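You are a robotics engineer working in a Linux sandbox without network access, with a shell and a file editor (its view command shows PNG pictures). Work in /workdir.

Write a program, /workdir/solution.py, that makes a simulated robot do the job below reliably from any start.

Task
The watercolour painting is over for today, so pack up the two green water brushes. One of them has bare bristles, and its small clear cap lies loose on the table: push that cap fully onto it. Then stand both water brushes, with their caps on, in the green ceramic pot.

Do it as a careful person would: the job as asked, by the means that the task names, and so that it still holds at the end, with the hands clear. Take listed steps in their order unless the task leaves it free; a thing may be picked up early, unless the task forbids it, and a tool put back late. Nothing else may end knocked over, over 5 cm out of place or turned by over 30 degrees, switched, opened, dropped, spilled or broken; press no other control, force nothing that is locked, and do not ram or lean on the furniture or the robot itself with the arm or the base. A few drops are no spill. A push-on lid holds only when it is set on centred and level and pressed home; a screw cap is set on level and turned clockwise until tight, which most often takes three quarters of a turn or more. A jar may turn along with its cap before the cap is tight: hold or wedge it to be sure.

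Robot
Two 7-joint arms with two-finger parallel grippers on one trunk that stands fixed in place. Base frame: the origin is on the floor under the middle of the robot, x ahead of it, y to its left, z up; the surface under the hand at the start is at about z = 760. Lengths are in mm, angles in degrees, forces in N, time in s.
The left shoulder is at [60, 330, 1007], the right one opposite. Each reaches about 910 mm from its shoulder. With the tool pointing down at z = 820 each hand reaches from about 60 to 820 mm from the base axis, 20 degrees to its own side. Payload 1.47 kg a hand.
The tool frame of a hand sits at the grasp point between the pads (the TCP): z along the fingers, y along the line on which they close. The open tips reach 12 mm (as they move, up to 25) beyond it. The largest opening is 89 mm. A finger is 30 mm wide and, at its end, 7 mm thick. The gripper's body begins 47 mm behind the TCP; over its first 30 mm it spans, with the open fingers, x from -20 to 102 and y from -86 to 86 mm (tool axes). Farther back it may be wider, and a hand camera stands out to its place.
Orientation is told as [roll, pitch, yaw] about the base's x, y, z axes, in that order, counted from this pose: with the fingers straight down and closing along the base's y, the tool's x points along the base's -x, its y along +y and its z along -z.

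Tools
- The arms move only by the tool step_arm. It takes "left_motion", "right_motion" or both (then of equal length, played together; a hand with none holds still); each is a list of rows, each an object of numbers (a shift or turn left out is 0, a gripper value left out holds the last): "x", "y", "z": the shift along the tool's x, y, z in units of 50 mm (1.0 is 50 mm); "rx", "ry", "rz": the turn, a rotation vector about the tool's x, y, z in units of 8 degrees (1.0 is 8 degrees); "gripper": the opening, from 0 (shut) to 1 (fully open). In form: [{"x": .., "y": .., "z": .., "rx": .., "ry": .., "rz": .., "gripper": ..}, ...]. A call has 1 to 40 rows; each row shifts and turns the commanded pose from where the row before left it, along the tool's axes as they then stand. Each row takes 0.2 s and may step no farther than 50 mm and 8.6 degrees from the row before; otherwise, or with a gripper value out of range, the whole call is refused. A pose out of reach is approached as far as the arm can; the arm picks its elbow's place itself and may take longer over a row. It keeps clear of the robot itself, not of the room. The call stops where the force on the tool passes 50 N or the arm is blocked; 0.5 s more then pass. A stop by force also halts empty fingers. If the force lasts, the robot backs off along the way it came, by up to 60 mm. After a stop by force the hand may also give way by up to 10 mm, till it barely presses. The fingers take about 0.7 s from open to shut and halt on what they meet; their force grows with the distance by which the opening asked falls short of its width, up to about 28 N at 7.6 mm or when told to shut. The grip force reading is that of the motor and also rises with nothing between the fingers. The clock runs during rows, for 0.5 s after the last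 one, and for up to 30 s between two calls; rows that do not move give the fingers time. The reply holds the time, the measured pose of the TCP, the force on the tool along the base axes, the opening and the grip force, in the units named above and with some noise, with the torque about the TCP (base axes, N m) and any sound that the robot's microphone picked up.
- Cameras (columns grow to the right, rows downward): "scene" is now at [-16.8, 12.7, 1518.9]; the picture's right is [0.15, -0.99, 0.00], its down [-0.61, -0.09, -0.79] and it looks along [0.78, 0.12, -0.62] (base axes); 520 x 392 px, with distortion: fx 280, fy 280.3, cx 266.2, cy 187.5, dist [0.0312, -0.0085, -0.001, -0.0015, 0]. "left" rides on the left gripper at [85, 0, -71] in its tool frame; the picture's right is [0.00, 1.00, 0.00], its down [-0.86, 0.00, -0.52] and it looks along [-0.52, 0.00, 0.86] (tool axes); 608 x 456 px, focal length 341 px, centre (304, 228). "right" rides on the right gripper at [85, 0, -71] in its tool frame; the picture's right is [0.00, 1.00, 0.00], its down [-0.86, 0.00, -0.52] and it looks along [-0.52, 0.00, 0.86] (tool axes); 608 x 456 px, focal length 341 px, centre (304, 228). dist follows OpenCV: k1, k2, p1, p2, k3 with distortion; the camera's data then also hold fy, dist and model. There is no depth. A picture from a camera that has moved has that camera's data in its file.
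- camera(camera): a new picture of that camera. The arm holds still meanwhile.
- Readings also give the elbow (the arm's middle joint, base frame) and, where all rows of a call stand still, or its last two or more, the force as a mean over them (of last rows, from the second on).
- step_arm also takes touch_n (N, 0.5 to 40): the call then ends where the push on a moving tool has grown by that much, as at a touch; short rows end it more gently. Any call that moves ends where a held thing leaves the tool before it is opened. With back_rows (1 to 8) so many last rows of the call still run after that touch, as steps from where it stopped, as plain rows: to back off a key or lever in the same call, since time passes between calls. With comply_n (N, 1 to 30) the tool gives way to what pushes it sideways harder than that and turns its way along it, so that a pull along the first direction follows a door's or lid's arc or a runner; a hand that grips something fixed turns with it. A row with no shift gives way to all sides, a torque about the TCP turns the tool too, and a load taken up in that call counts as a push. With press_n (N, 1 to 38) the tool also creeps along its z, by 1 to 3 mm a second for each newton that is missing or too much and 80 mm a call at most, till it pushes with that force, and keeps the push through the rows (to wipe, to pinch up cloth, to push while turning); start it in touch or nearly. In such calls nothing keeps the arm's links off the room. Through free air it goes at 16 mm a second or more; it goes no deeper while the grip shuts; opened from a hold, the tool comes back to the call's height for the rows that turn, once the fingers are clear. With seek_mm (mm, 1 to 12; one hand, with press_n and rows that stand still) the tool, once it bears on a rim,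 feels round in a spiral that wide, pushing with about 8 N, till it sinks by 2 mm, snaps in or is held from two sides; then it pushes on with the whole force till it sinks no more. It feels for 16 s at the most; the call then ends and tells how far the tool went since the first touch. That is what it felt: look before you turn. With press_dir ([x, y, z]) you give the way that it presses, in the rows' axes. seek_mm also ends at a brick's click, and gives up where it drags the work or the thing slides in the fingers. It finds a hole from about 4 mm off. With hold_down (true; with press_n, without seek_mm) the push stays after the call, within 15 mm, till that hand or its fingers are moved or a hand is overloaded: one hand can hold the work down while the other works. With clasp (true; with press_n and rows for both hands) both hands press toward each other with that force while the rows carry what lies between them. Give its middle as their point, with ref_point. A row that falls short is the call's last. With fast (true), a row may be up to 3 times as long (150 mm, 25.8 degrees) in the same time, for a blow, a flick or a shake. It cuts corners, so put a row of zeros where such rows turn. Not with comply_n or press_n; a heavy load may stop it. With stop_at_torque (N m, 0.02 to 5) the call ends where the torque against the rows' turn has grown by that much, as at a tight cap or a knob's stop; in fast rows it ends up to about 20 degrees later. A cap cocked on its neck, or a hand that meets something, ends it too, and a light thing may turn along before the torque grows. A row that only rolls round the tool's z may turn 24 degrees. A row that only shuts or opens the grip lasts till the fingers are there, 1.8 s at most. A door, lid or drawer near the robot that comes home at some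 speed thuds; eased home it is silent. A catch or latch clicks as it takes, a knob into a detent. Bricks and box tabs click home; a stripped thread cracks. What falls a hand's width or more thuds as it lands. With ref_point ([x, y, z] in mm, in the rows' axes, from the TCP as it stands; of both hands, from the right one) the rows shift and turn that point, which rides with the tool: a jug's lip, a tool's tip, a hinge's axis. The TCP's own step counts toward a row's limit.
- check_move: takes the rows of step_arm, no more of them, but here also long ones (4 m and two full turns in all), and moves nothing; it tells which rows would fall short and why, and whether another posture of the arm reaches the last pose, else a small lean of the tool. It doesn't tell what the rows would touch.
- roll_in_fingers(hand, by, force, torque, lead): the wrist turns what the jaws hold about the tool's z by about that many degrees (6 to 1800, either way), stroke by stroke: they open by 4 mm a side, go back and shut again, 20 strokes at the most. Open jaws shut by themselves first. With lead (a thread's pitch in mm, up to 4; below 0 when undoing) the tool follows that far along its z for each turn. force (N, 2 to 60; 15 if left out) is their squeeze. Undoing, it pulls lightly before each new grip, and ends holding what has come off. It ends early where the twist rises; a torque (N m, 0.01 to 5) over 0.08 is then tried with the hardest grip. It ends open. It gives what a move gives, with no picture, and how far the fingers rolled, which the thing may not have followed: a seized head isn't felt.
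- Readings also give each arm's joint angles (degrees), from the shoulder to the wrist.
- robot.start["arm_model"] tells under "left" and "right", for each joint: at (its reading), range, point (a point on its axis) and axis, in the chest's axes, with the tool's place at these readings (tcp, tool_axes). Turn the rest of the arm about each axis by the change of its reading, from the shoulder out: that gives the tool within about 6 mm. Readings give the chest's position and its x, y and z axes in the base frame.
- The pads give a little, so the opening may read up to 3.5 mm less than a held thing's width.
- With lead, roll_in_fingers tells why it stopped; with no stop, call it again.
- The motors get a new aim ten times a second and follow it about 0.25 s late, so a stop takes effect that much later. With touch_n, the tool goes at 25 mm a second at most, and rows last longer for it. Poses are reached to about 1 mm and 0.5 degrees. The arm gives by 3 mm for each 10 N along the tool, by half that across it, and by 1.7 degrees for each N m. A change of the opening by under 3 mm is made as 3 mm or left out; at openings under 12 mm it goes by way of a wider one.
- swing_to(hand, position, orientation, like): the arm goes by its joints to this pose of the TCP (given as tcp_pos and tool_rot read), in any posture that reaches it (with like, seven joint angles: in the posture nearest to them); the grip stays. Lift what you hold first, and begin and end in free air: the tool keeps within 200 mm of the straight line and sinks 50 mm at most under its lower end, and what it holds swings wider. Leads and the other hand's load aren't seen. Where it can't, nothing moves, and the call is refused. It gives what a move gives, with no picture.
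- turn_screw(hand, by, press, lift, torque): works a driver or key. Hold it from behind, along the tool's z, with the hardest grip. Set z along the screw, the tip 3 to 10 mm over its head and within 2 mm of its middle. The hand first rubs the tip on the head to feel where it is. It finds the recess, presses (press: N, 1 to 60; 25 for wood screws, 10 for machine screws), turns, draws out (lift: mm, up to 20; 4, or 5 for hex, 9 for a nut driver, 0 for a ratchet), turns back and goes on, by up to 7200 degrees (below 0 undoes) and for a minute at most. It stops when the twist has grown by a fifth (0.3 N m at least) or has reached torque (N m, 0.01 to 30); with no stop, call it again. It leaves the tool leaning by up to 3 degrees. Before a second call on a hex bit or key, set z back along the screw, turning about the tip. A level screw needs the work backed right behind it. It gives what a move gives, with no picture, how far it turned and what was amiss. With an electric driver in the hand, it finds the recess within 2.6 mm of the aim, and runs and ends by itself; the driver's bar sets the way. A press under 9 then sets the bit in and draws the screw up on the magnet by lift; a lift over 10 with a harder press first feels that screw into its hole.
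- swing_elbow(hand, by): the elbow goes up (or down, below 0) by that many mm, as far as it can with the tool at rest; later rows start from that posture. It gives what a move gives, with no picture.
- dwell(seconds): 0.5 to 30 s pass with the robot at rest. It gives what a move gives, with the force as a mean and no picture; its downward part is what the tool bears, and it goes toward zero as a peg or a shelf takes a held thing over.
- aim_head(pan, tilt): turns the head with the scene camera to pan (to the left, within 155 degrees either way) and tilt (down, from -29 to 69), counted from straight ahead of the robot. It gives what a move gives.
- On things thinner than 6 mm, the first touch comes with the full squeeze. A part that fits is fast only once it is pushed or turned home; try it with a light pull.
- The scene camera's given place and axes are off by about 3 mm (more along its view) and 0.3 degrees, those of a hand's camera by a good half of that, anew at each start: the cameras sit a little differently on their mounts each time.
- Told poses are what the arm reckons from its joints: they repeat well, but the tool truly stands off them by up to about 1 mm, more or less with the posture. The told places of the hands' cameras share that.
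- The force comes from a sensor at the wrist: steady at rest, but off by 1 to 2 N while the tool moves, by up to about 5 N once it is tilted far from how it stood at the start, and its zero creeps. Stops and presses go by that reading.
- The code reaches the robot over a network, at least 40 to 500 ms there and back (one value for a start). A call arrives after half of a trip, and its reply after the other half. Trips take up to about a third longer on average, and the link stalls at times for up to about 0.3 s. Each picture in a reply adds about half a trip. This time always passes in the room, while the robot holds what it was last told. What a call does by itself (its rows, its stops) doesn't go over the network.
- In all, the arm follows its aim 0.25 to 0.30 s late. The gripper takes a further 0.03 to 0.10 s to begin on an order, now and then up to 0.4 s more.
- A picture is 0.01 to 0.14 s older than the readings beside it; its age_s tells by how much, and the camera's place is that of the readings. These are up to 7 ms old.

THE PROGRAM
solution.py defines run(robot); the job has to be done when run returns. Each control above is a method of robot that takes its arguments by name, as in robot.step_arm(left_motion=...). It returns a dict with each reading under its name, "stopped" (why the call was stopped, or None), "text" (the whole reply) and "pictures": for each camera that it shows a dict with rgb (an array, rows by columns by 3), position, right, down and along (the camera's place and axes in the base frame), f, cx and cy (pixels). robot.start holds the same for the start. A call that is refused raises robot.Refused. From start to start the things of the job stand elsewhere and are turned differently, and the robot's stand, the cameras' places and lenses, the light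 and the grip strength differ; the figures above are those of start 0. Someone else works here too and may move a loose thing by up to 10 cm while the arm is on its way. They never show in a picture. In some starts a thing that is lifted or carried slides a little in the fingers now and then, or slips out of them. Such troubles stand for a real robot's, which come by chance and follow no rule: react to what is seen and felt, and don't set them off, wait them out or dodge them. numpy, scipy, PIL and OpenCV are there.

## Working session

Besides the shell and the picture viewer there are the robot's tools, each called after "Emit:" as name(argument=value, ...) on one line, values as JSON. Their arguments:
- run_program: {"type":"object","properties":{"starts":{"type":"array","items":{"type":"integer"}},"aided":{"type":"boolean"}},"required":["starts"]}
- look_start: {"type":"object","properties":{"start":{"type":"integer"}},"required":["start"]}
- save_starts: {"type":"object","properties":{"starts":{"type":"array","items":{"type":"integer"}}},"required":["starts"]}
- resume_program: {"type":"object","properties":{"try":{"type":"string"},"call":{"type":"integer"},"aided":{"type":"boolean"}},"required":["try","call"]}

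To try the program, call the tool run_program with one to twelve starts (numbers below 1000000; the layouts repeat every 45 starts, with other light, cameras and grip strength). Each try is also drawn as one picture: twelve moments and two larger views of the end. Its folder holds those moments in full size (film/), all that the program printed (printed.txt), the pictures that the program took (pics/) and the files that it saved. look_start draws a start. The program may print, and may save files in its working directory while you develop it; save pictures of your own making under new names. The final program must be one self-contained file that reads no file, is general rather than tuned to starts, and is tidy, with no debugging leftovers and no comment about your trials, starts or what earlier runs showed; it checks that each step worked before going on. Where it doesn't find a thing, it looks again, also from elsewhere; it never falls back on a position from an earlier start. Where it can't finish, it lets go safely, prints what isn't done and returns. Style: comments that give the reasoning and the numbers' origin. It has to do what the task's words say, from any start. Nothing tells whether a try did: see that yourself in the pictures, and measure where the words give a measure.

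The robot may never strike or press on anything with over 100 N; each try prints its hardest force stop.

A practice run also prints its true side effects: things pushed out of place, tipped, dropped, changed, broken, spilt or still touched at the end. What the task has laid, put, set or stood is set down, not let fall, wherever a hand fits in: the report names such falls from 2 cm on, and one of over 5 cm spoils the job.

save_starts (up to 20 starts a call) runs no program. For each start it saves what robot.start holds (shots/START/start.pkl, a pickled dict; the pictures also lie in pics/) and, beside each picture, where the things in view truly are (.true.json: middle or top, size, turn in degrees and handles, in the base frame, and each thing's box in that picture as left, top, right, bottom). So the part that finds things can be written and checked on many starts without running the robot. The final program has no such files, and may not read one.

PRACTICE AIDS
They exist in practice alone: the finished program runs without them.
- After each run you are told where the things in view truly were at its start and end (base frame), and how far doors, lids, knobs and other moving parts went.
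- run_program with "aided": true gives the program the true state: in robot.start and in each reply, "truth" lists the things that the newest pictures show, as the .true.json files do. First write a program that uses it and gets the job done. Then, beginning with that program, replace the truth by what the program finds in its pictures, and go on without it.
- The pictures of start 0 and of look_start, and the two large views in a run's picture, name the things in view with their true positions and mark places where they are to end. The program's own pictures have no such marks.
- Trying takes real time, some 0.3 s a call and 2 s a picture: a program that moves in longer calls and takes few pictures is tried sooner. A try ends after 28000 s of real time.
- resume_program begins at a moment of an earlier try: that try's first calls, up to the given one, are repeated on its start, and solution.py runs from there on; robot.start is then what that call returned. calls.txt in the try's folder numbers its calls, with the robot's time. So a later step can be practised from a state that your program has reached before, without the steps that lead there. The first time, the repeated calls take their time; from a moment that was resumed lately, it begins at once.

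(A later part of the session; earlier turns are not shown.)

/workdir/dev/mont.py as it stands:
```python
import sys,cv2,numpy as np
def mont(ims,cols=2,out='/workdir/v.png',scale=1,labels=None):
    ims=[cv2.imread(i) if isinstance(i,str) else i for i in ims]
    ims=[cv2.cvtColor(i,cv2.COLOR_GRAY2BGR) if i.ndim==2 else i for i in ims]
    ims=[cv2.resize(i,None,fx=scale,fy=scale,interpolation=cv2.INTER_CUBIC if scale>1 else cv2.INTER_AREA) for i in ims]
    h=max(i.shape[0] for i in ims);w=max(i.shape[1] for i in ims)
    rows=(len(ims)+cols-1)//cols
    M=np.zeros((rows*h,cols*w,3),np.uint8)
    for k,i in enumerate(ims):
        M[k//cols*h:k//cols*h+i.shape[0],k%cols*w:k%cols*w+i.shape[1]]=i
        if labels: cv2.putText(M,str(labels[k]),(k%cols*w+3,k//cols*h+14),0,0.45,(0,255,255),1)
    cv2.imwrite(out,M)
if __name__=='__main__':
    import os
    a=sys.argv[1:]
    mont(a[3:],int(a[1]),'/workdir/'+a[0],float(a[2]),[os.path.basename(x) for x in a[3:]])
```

View /workdir/runs/037_start455/film.png

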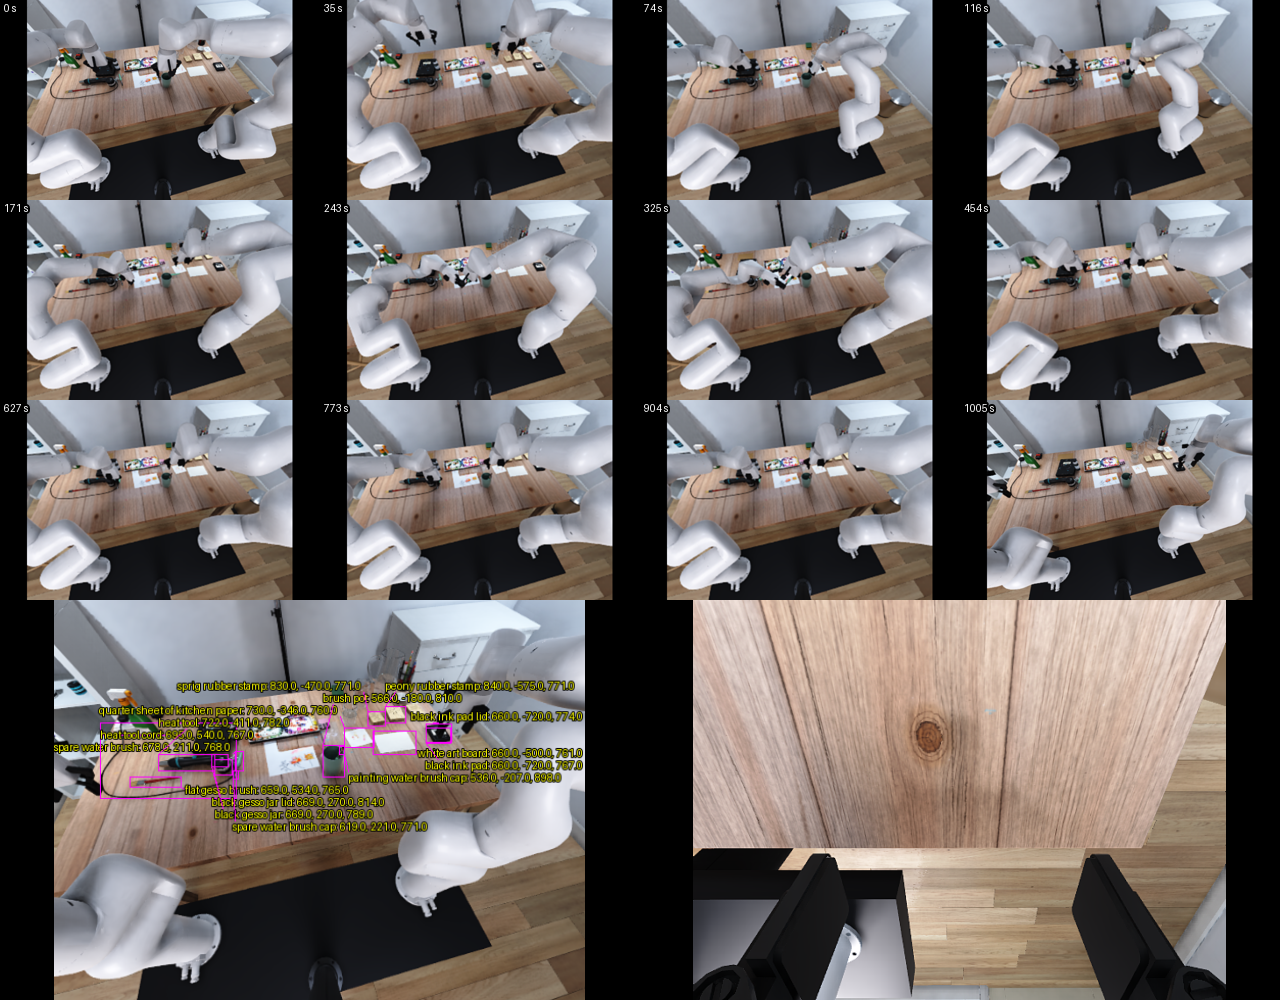

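```bash
cd /workdir; wc -l src/*.py; cat src/50_job.py
```

```text
  192 src/10_core.py
  203 src/20_vision.py
  347 src/30_things.py
  142 src/40_hands.py
  151 src/45_scene.py
  415 src/50_job.py
  218 src/60_cap.py
  207 src/70_pot.py
 1875 total


# ---------------------------------------------------------------------- job

HIGH, CLOSE = 420, 270  # heights of the camera over the table: for the overview, and to tell clear plastic

Grasp = namedtuple("Grasp", "cost poses opening proper hand")


def cap_in_fingers(s):
    """A cap that lies square in the fingers, 8 mm in from their tips, with the pads' middle at s."""
    return Thing(CAP, Rod(np.array([s, 0, PAD_TIP - 8]), -X))


def ways_into_pot(pot, direction, lean, aside):
    """Three ways for a brush into the pot, as lists of rods, each with a cost for how far it could fall.

    At best the brush comes level and low, and rises only beside the pot. Its tail goes over the mouth
    and sinks, while it tips up about a point just over the rim. It ends leaning in the given direction,
    so that it has only a few millimetres left to tip onto the rim, and so that the hand stays above the rim.
    """
    toward = heading(direction)
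    # At the rim, 26 mm from the middle leaves the collar 4 mm of air; 18 mm higher up, the belly has 7.
    pivot = pot + aside * heading(direction + 90) + np.sqrt(26 ** 2 - aside ** 2) * toward + 18 * Z
    inward = (POT_RIM - POT_FLOOR) * np.tan(np.radians(lean))
    slopes = np.tan(np.radians((90 - lean) * np.array([0, 0.3, 0.55, 0.75, 0.9, 1])))
    tipping = [Rod(pivot - inward * (toward + slope * Z), unit(toward + slope * Z)) for slope in slopes]
    beside = tipping[0].shifted((POT_OUTER + 38 - (tipping[0].start - pot) @ toward) * toward)
    end = tipping[-1].shifted(-18 * Z)
    return [(0, [beside.shifted(-68 * Z), beside, *tipping, end]),
            (1.5, [beside, *tipping, end]),
            (3, [end.shifted(130 * Z), tipping[-1], end])]


@dataclass
class Line:
    """The common axis of brush and cap while they are pushed together."""
    brush_hand: str
    cap_hand: str
    way: np.ndarray
    poses: dict  # a pose on the line for each hand
    unloaded: np.ndarray  # what the cap's hand reads when nothing pushes on it
    snapped: bool = False


class Job:
    def __init__(self, robot):
        self.rig = Rig(robot)
        self.scene = Scene()
        self.held = {hand: None for hand in HANDS}
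        self.surveyed = False
        self.pot_hand = None  # set once the other one has found no way into the pot
        self.pot_in_doubt = False  # it seemed to have been moved when the brush came

    # -- getting about

    def obstacles(self, hand, near, reach=400, but=None):
        """Points of all that this hand must keep clear of: the scene, the other hand and its load."""
        other, load = self.rig.pose(OTHER[hand]), self.held[OTHER[hand]]
        own = [hand_points(self.rig.width(OTHER[hand]))] + ([load.surface()] if load else [])
        return np.vstack([self.scene.points(near, reach, but), other.to_base(np.vstack(own))])

    def travel(self, hand, goal, *later, beside=False):
        """Take a hand to the goal, in a posture that suits the later poses too.

        The other hand first makes way, unless the two are to work beside each other.
        """
        rig, arm = self.rig, self.rig.arms[hand]
        joints = arm.posture([goal, *later])[1]
        if joints is None:
            raise Trouble(f"the {hand} arm can't reach {goal.p.round()}")
        now = rig.pose(hand)
        if not beside:
            level = (goal.p - now.p) * [1, 1, 0]
            straight, length = Rod(now.p * [1, 1, 0], unit(level + 1e-6 * X)), np.linalg.norm(level)
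            # Each gripper, with its camera and wrist, reaches about 150 mm round its grasp point.
            self.make_way(OTHER[hand], lambda pose: straight.distance(pose.p * [1, 1, 0], length) > 310)
        for way in itertools.islice(self.ways(hand, goal, joints), 4):
            if "fall short" not in rig.call("check_move", **{hand + "_motion": rows_along([now, *way, goal])})["text"]:
                break
        else:
            # A swing by the joints goes wide and may sink 50 mm, so it is made well above everything.
            way, up, over = [], *(pose.shifted(max(0, 1060 - pose.p[2]) * Z) for pose in (now, goal))
            rig.move(hand, arm.drawn_in(up, rig.read(hand, "joint angles")) or up)
            over = arm.drawn_in(over, joints) or goal
            rig.swing(hand, over, arm.solve(over, joints))
        rig.settle(hand, *way, goal, within=2.5)

    def ways(self, hand, goal, joints):
        """Clear ways to the goal, each as its raised start, its middle and its raised end.

        The lowest come first, so that what slips from the fingers does not fall far.
        """
        rig, arm = self.rig, self.rig.arms[hand]
        now = rig.pose(hand)
        points = self.obstacles(hand, (now.p + goal.p) / 2, np.linalg.norm(goal.p - now.p) / 2 + 330)
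        # The wrist can't turn on for ever: going by the tool's axes halfway
        # between the two postures takes it the way round that its joints allow.
        postures = np.linspace(rig.read(hand, "joint angles"), joints, 3)
        halfway = arm.forward(postures[1])[0].R

        def gap(pose):
            return room(pose, rig.width(hand), self.held[hand], points)

        def clear(poses, least=24):  # the arm lags behind its aim, and so cuts corners
            return all(gap(pose) > least for pose in poses)

        @functools.cache
        def raised(is_goal, height):
            end = goal if is_goal else now
            pose = arm.drawn_in(end.shifted((height - end.p[2]) * Z), postures[2 * is_goal])
            # Right at an end there may be little room; rising from it must not leave much less.
            return pose and clear([pose]) and clear(between(end, pose, 25), min(gap(end), 12) - 4) and pose

        heights = itertools.product(*(np.arange(end.p[2], max(end.p[2] + 1, 1180), 35) for end in (now, goal)))
        for first, last in sorted(heights, key=lambda pair: sum(pair) + max(pair)):
            up, over = raised(False, first), raised(True, last)
            middle = up and over and arm.drawn_in(Pose((up.p + over.p) / 2, halfway), postures[1])
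            if middle and clear(through([up, middle, over], 25)):
                yield up, middle, over

    def make_way(self, hand, clear):
        """An empty hand parks; a laden one goes no farther than it must, and stays low and over the table."""
        now, load = self.rig.pose(hand), self.held[hand]
        if clear(now):
            return
        options = []
        if load:
            points = self.scene.points(now.p, 900)
            for ahead, aside, up in itertools.product((0, -80, -160, 80), range(40, 601, 40), (0, 50, 100)):
                pose = now.shifted([ahead, aside * SIDE[hand], up])
                if (clear(pose) and pose.p[0] > self.scene.near_edge() + 120
                        and room(pose, self.rig.width(hand), load, points) > 25):
                    options.append(((abs(ahead) + aside + 2 * up) / 100, [pose]))
        best = first_reachable(self.rig.arms[hand], options)
        if best:
            self.travel(hand, *best[1], beside=True)
        else:
            self.park(hand)

    def park(self, hand):
        """Out to its own side, where the other arm never comes."""
        waiting = Pose(np.array([450, 560 * SIDE[hand], 990.0]), axes(X, -Z))
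        if np.linalg.norm(self.rig.pose(hand).p - waiting.p) > 40:
            self.travel(hand, waiting, beside=True)

    @staticmethod
    def hand_for(point):
        return "left" if point[1] > 0 else "right"

    # -- looking

    def pair_over(self, point, height):
        """Two pictures straight down on a place, 90 mm apart across the grain of the table."""
        free = [hand for hand in HANDS if not self.held[hand]]
        hand = self.hand_for(point) if len(free) == 2 else free[0]
        place = np.r_[point[:2], TABLE]
        points, options = self.scene.points(place, 400), []
        # Far out, the camera keeps nearer to the robot and looks ahead; over tall things it keeps higher.
        for slant, higher in itertools.product((0, -12, -24, 12), (0, 50, 100)):
            poses = [viewpoint(place + aside * Y, 0, slant, height + higher) for aside in (45, -45)]
            if min(room(pose, WIDE_OPEN, None, points) for pose in poses) > 25:
                options.append((abs(slant) / 5 + higher / 10, poses))
        poses = first_reachable(self.rig.arms[hand], options)
        if poses is None:
            return None
        if self.rig.width(hand) < WIDE_OPEN - 3:
            self.travel(hand, poses[1][0])
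            self.rig.grip(hand, WIDE_OPEN)
        views = []
        for pose in sorted(poses[1], key=lambda pose: np.linalg.norm(pose.p - self.rig.pose(hand).p)):
            self.travel(hand, pose)
            views.append(self.rig.look(hand))
        return views

    @staticmethod
    def stations(first, height):
        """Places from which to see all the table within reach, nearest to the first one first."""
        steps = np.mgrid[-4:5, -4:5, 0:1].reshape(3, -1).T * [0.52 * height, 1.08 * height, 0]
        places = first + steps[np.argsort(np.linalg.norm(steps, axis=1), kind="stable")]
        return [first] + [p for p in places[1:] if 300 < p[0] < 860 and abs(p[1]) < 560]

    def survey(self):
        """Map the table from high up; the same pictures show each camera's error of place and of colour."""
        rig = self.rig
        for hand in HANDS:
            rig.mounts[hand], rig.gains[hand] = np.zeros(3), np.ones(3)
            pairs = list(filter(None, (self.pair_over(np.array([x, 230 * SIDE[hand]]), HIGH) for x in (370, 580, 790))))
            views = [view for pair in pairs for view in pair]
            rig.mounts[hand], rig.gains[hand] = mount_error(views), colour_gains(views)
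            for pair in pairs:
                corrected = [View(view.picture, rig.mounts[hand], rig.gains[hand]) for view in pair]
                self.scene.absorb(corrected, closely=False)
        self.surveyed = True

    def inspect(self, point, height=CLOSE, lenience=0.0):
        """Look at a place again; from close by, for the cap as well if it may be lying about."""
        pair = self.pair_over(point, height)
        if pair:
            self.scene.absorb(pair, closely=height == CLOSE)
            if height == CLOSE and self.scene.bare_brush():
                self.scene.note_cap(pair, lenience)

    def search(self, what, found, height):
        """Go over the table up to three times, each time from other places and less choosily."""
        first = self.scene.last_seen.get(what, np.array([580, 0, TABLE]))
        for aside, lenience in ((0, 0.0), (1, 0.2), (-1, 0.4)):
            for place in self.stations(first + aside * height * np.array([-0.17, 0.36, 0]), height):
                self.inspect(place, height, lenience)
                if found():
                    return
        raise Missing(f"the {what} is nowhere to be seen")

    def not_there(self, thing):
        self.scene.lose(thing)
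        return Trouble(f"the {thing.kind.name} is not at {thing.middle()[:2].round()}")

    # -- taking and laying down

    def plan_grasp(self, hand, thing):
        """The working grip if there is room and reach for it, else any that lets the thing be moved, or None."""
        kind, rod = thing.kind, thing.rod
        points = self.scene.points(thing.middle(), 260, but=thing)
        core = rod.at(np.arange(2, kind.length - 1))
        options = []
        for s, facing, lean, roll in itertools.product(kind.holds, (1, -1), range(-40, 41, 8), range(-14, 15, 7)):
            x = unit(rod.way * [1, 1, 0]) * facing
            R = turn(x, roll) @ turn(np.cross(x, Z), lean) @ axes(x, -Z)
            opening = 2 * kind.radius(s) + 7
            # The fingers pass the rod until their lowest corner meets the table.
            corner = (box_corners(hand_boxes(opening)[:1]) @ R.T)[:, 2].min()
            pose = Pose(rod.at(s) - (TABLE - corner - rod.at(s)[2]) / -R[2, 2] * R[:, 2], R)
            # A leaning pad has only a corner down: the rod must cross it there, well in from the edges.
            across, _, depth = pose.to_tool(core).T
            if not np.any((np.abs(across) < PAD_HALF - 3) & (depth < PAD_TIP - 4)):
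                continue
            proper = (s == kind.holds[0] and facing == kind.facing
                      and abs(lean) <= kind.lean and abs(roll) <= kind.roll)
            poses = [pose.shifted(-70 * R[:, 2]), pose]
            # Sight and aim together err by up to 2.5 mm; more room than that is only a comfort.
            gap = min(clearance(p, opening, points, 12) for p in between(*poses, 35))
            eye = poses[0].to_base(EYE)
            hidden = Rod(eye, unit(rod.at(s) - eye)).distance(points, 140).min(initial=99) < 8
            cost = (abs(lean) / 16 + abs(roll) / 10 + abs(s - kind.holds[0]) / kind.length * 2 + 3 * (not proper)
                    + (12 - gap) / 5 + 3 * max(0, 3 - gap) + 5 * hidden)
            options.append(Grasp(cost, poses, opening, proper, hand))
        return first_reachable(self.rig.arms[hand], options)

    def sight(self, hand, thing):
        """Make sure, from right above, that a thing still lies there, and just where."""
        kind = thing.kind
        thing.rod, score = fit_lying(kind.likeness, [self.rig.look(hand)], thing.rod, kind.length / 3, 7, 0.18)
        if score < kind.least:
            raise self.not_there(thing)

    def take(self, thing, grasp):
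        rig, hand = self.rig, grasp.hand
        self.travel(hand, *grasp.poses)
        rig.grip(hand, grasp.opening)
        for back in (30, 16):
            # The grasp follows the thing as closer pictures place it better.
            held = thing.rod.in_tool(grasp.poses[1])
            self.sight(hand, thing)
            goal = pose_for(held, thing.rod, grasp.poses[1].R[:, 2])
            grasp.poses[1] = goal
            rig.settle(hand, goal.shifted(-back * goal.R[:, 2]))
        early = self.feel_down(hand, goal, goal.R[:, 2])
        if early > 4:
            # Something unseen is under a finger: remember it, so that the next grasp differs.
            tips = rig.pose(hand).to_base([(0, side * (grasp.opening / 2 + 7), PAD_TIP) for side in (1, -1)])
            self.scene.felt = np.vstack([self.scene.felt, tips])
            rig.move(hand, goal.shifted(-50 * goal.R[:, 2]))
            self.scene.lose(thing)
            raise Trouble(f"a finger met something {early:.0f} mm above the table")
        rig.move(hand, rig.pose(hand).shifted(0.6 * Z))
        rig.grip(hand, 0)
        if abs(rig.width(hand) - 2 * thing.kind.radius(-held.start @ held.way)) > 4:
            rig.grip(hand, grasp.opening)
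            rig.move(hand, goal.shifted(-50 * goal.R[:, 2]))
            raise self.not_there(thing)
        self.scene.lying.remove(thing)
        self.held[hand] = Thing(thing.kind, thing.rod.in_tool(rig.pose(hand)))
        rig.settle(hand, rig.pose(hand).shifted(45 * Z), within=2.5)
        self.check_hold(hand)

    def feel_down(self, hand, goal, way, beyond=6):
        """Creep on until a touch, at most so far beyond the goal; tells how far before the goal that came."""
        def early():
            return (goal.p - self.rig.pose(hand).p) @ way

        for _ in range(2):  # the force is noisy on the move, so an early touch must come twice
            # A stop takes effect a quarter second late, so the rows shrink to 2 mm where the touch is due.
            marks = [goal.shifted(past * way) for past in range(-8, beyond + 1, 2) if past > -early()]
            self.rig.move(hand, *marks, step=5, touch_n=3)
            if early() < 2:
                break
        return early()

    def check_hold(self, hand, *other_views):
        """See how a thing now lies in the fingers, for it may have slid; gives the hand's picture."""
        thing = self.held[hand]
        if self.rig.width(hand) < 5:
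            raise Trouble(f"the {thing.kind.name} has slipped out")
        view = self.rig.look(hand)
        views = [v.within(view.tool) for v in (view, *other_views)]
        if thing.kind is CAP:
            rod, score = fit_rod(mouth_likeness, views, thing.rod, 0, (14 * X, 2 * Y), (0.25 * Z,), trust=0.08)
            # With its mouth away from the camera, or deep between the pads, the opening alone has to do.
            if thing.rod.way[0] < 0 and score > 0.35:
                thing.rod = rod
            return view
        pivot, along = -thing.rod.start @ thing.rod.way, 16 * thing.rod.way
        rod, score = fit_rod(brush_likeness, views, thing.rod, pivot,
                             (along, 1.5 * Y, 6 * Z), (0.04 * Y, 0.25 * Z), first=6000)
        if score < 0.3:
            raise Trouble(f"the {thing.kind.name} can't be made out in the fingers")
        if not other_views:
            # One camera hardly tells depth and pitch, so they stay as known unless that is clearly the worse fit.
            slid, slid_score = fit_rod(brush_likeness, views, thing.rod, pivot, (along, Y), (0.03 * Y,))
            rod = slid if slid_score > score - 0.12 else rod
        thing.rod = rod
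        return view

    def lay_down(self, hand, taker):
        """Lay what a hand holds on the nearest bare wood where the taker's working grip has ample room."""
        rig, thing = self.rig, self.held[hand]
        kind, now = thing.kind, rig.pose(hand)
        points, wood = self.scene.points(now.p, 900), cKDTree(self.scene.wood[:, :2])
        nearest = max(370, int(self.scene.near_edge()) + 130)  # a cap that slips rolls up to 70 mm
        options = []
        for x, y, swing in itertools.product(range(nearest, 701, 30), range(30, 421, 30), (0, 45, 90, 135)):
            # With its camera on the inner or far side the hand is nearest to its next pose.
            camera_side = heading((swing - 90) * SIDE[taker])
            grip = np.array([x, y * SIDE[taker], TABLE])
            way = camera_side * kind.facing
            rod = kind.lying(grip - kind.holds[0] * way, bearing(way))
            if wood.query(rod.at(np.linspace(-25, kind.length + 25, 9))[:, :2])[0].max() > 15:
                continue
            if rod.distance(points, kind.length).min(initial=99) < 35:
                continue
            poses = [pose_for(thing.rod, rod, -Z), Pose(grip + PAD_TIP * Z, axes(camera_side, -Z))]
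            near = points[np.linalg.norm(points - grip, axis=1) < 250]
            if min(clearance(pose, 30, near, 25) for pose in poses) < 25:
                continue
            turned = np.linalg.norm(rotation_vector(now.R.T @ poses[0].R))
            cost = np.linalg.norm(grip - now.p) / 80 + turned / 120
            options.append((cost, [poses[0].shifted(40 * Z), poses[0]], rod))
        best = first_reachable(rig.arms[hand], options)
        if best is None:
            raise Trouble(f"there is no room to lay the {kind.name} down")
        _, (above, goal), rod = best
        self.travel(hand, above, goal)
        self.feel_down(hand, goal, -Z, beyond=10)
        self.let_go(hand)
        self.scene.lying.append(Thing(kind, rod))
        self.scene.expect(self.scene.lying[-1])
        rig.move(hand, rig.pose(hand).shifted(60 * Z))

    def let_go(self, hand):
        self.held[hand] = None
        self.rig.grip(hand, self.rig.width(hand) + 10)

    def open_low(self, hand):
        """What slips may get caught behind the pads; so they open over bare wood, just above what may lie there."""
        now = self.rig.pose(hand)
        points, options = self.obstacles(hand, now.p, 700), []
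        for spot, side in itertools.product(thinned(self.scene.wood, 40), heading(np.arange(0, 360, 45.0))):
            pose = Pose(np.r_[spot[:2], TABLE + PAD_TIP + 28], axes(side, -Z))
            over_edge = max(0, self.scene.near_edge() + 200 - spot[0])
            options.append((np.linalg.norm(pose.p - now.p) / 80 + over_edge / 30 + 1 - side @ now.R[:, 0], [pose]))
        best = first_reachable(self.rig.arms[hand], options,
                               toll=lambda option: 0 if clearance(*option[1], 30, points) > 40 else np.inf)
        if best:
            self.travel(hand, *best[1])
        self.rig.grip(hand, 30)

    def tip_over(self, cap):
        """A cap that has landed on end is nudged over with the flat of the shut fingers, toward open table."""
        hand, foot = self.hand_for(cap.middle()), np.r_[cap.middle()[:2], TABLE]
        points = self.scene.points(foot, 250, but=cap)
        options = []
        for way, facing in itertools.product(heading(np.arange(0, 360, 30.0)), (1, -1)):
            # The tips meet it 24 mm up, well above its middle.
            poses = [Pose(foot + ahead * way + (PAD_TIP + up) * Z, axes(facing * np.cross(Z, way), -Z))
                     for ahead, up in ((-32, 70), (-32, 24), (6, 24))]
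            gap = min(Rod(foot, way).distance(points, 70).min(initial=40), *(clearance(p, 0, points) for p in poses))
            options.append(((40 - gap) / 8 + 1 - way[0], poses))
        best = first_reachable(self.rig.arms[hand], options)
        self.scene.lose(cap)
        if best is None:
            raise Trouble("the cap stands on end and out of reach")
        self.travel(hand, *best[1])
        self.rig.grip(hand, 0)
        self.rig.move(hand, *best[1][1:], step=8, touch_n=5)
        self.rig.move(hand, self.rig.pose(hand).shifted(60 * Z))

    def take_properly(self, work):
        """Take each (hand, thing) in its working grip, if there is room and reach for that.

        If not, one thing is only moved to a better place, and the answer is False.
        """
        grasps = [self.plan_grasp(hand, thing) for hand, thing in work]
        for (hand, thing), grasp in zip(work, grasps):
            if not (grasp and grasp.proper):
                grasp = grasp or self.plan_grasp(OTHER[hand], thing)
                if grasp is None:
                    self.scene.lose(thing)
                    raise Trouble(f"neither hand finds a way to take the {thing.kind.name}")
                self.take(thing, grasp)
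                self.lay_down(grasp.hand, hand)
                return False
        for (_, thing), grasp in zip(work, grasps):
            self.take(thing, grasp)
        return True
```

```bash
cd /workdir; ls runs/037_start455 runs/037_start455/pics | head -150; cat runs/037_start455/printed.txt | head -80
```

```text
runs/037_start455:
calls.txt
film
film.png
pics
printed.txt
solution.py

runs/037_start455/pics:
000_left.json
000_left.png
000_right.json
000_right.png
000_scene.json
000_scene.png
004_left.json
004_left.png
007_left.json
007_left.png
011_left.json
011_left.png
014_left.json
014_left.png
017_left.json
017_left.png
021_left.json
021_left.png
026_right.json
026_right.png
029_right.json
029_right.png
032_right.json
032_right.png
036_right.json
036_right.png
039_right.json
039_right.png
043_right.json
043_right.png
047_left.json
047_left.png
050_left.json
050_left.png
054_right.json
054_right.png
057_right.json
057_right.png
063_right.json
063_right.png
065_right.json
065_right.png
083_right.json
083_right.png
086_right.json
086_right.png
090_right.json
090_right.png
093_right.json
093_right.png
097_right.json
097_right.png
100_right.json
100_right.png
105_right.json
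105_right.png
108_right.json
108_right.png
117_right.json
117_right.png
130_right.json
130_right.png
133_right.json
133_right.png
138_left.json
138_left.png
140_left.json
140_left.png
148_left.json
148_left.png
160_left.json
160_left.png
164_left.json
164_left.png
168_right.json
168_right.png
171_right.json
171_right.png
178_right.json
178_right.png
183_left.json
183_left.png
185_left.json
185_left.png
191_left.json
191_left.png
200_left.json
200_left.png
201_right.json
201_right.png
204_left.json
204_left.png
218_left.json
218_left.png
219_right.json
219_right.png
245_left.json
245_left.png
246_right.json
246_right.png
258_left.json
258_left.png
259_right.json
259_right.png
273_right.json
273_right.png
277_left.json
277_left.png
292_right.json
292_right.png
295_right.json
295_right.png
300_left.json
300_left.png
304_left.json
304_left.png
313_right.json
313_right.png
316_right.json
316_right.png
323_left.json
323_left.png
326_left.json
326_left.png
329_left.json
329_left.png
332_left.json
332_left.png
336_left.json
336_left.png
338_left.json
338_left.png
346_right.json
346_right.png
349_right.json
349_right.png
355_left.json
355_left.png
358_left.json
358_left.png
362_left.json
Trying again: the right arm was stopped: stopped in row 2 (right hand): the held thing left the tool; the commanded pose is now the measured one.
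Trying again: the left arm was stopped: stopped in row 2 (left hand): the held thing left the tool; the commanded pose is now the measured one.
Trying again: a finger met something 6 mm above the table.
Trying again: a finger met something 6 mm above the table.
Trying again: a finger met something 6 mm above the table.
Trying again: a finger met something 6 mm above the table.
Trying again: a finger met something 6 mm above the table.
Trying again: a finger met something 6 mm above the table.
Trying again: a finger met something 6 mm above the table.
Trying again: a finger met something 6 mm above the table.
Trying again: a finger met something 6 mm above the table.
Trying again: a finger met something 6 mm above the table.
Trying again: a finger met something 6 mm above the table.
Trying again: a finger met something 6 mm above the table.
Trying again: a finger met something 6 mm above the table.
Trying again: a finger met something 6 mm above the table.
Trying again: a finger met something 6 mm above the table.
Giving up: too many steps went wrong.
Not done: only 1 of the 2 water brushes are known to stand in the pot.
```

```bash
cd /workdir; P=runs/037_start455/pics; python3 dev/mont.py v.png 2 1.2 $P/329_left.png $P/332_left.png $P/336_left.png $P/338_left.png; sed -n 315,362p runs/037_start455/calls.txt | cut -c1-220
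```

```text
315 447.5 s step_arm
316 447.6 s camera
317 447.8 s check_move
318 449.9 s step_arm
319 450.0 s camera
320 452.0 s check_move
321 454.1 s step_arm
322 454.2 s camera
323 454.4 s check_move
324 456.5 s step_arm
325 456.6 s camera
326 461.5 s check_move
327 463.5 s step_arm
328 465.0 s step_arm
329 465.1 s camera
330 466.3 s step_arm
331 466.4 s camera
332 467.7 s step_arm
333 468.7 s step_arm
334 469.8 s step_arm
335 471.5 s step_arm
336 472.8 s step_arm
337 473.9 s step_arm
338 474.0 s check_move
339 475.7 s step_arm
340 475.8 s camera
341 476.0 s check_move
342 477.6 s step_arm
343 477.7 s camera
344 480.4 s check_move
345 482.8 s step_arm
346 484.3 s step_arm
347 484.4 s check_move
348 486.5 s step_arm
349 486.6 s camera
350 486.8 s check_move
351 488.8 s step_arm
352 488.9 s camera
353 491.2 s check_move
354 493.3 s step_arm
355 493.4 s camera
356 493.6 s check_move
357 495.7 s step_arm
358 495.8 s camera
359 501.1 s check_move
360 503.0 s step_arm
361 504.4 s step_arm
362 504.5 s camera
```

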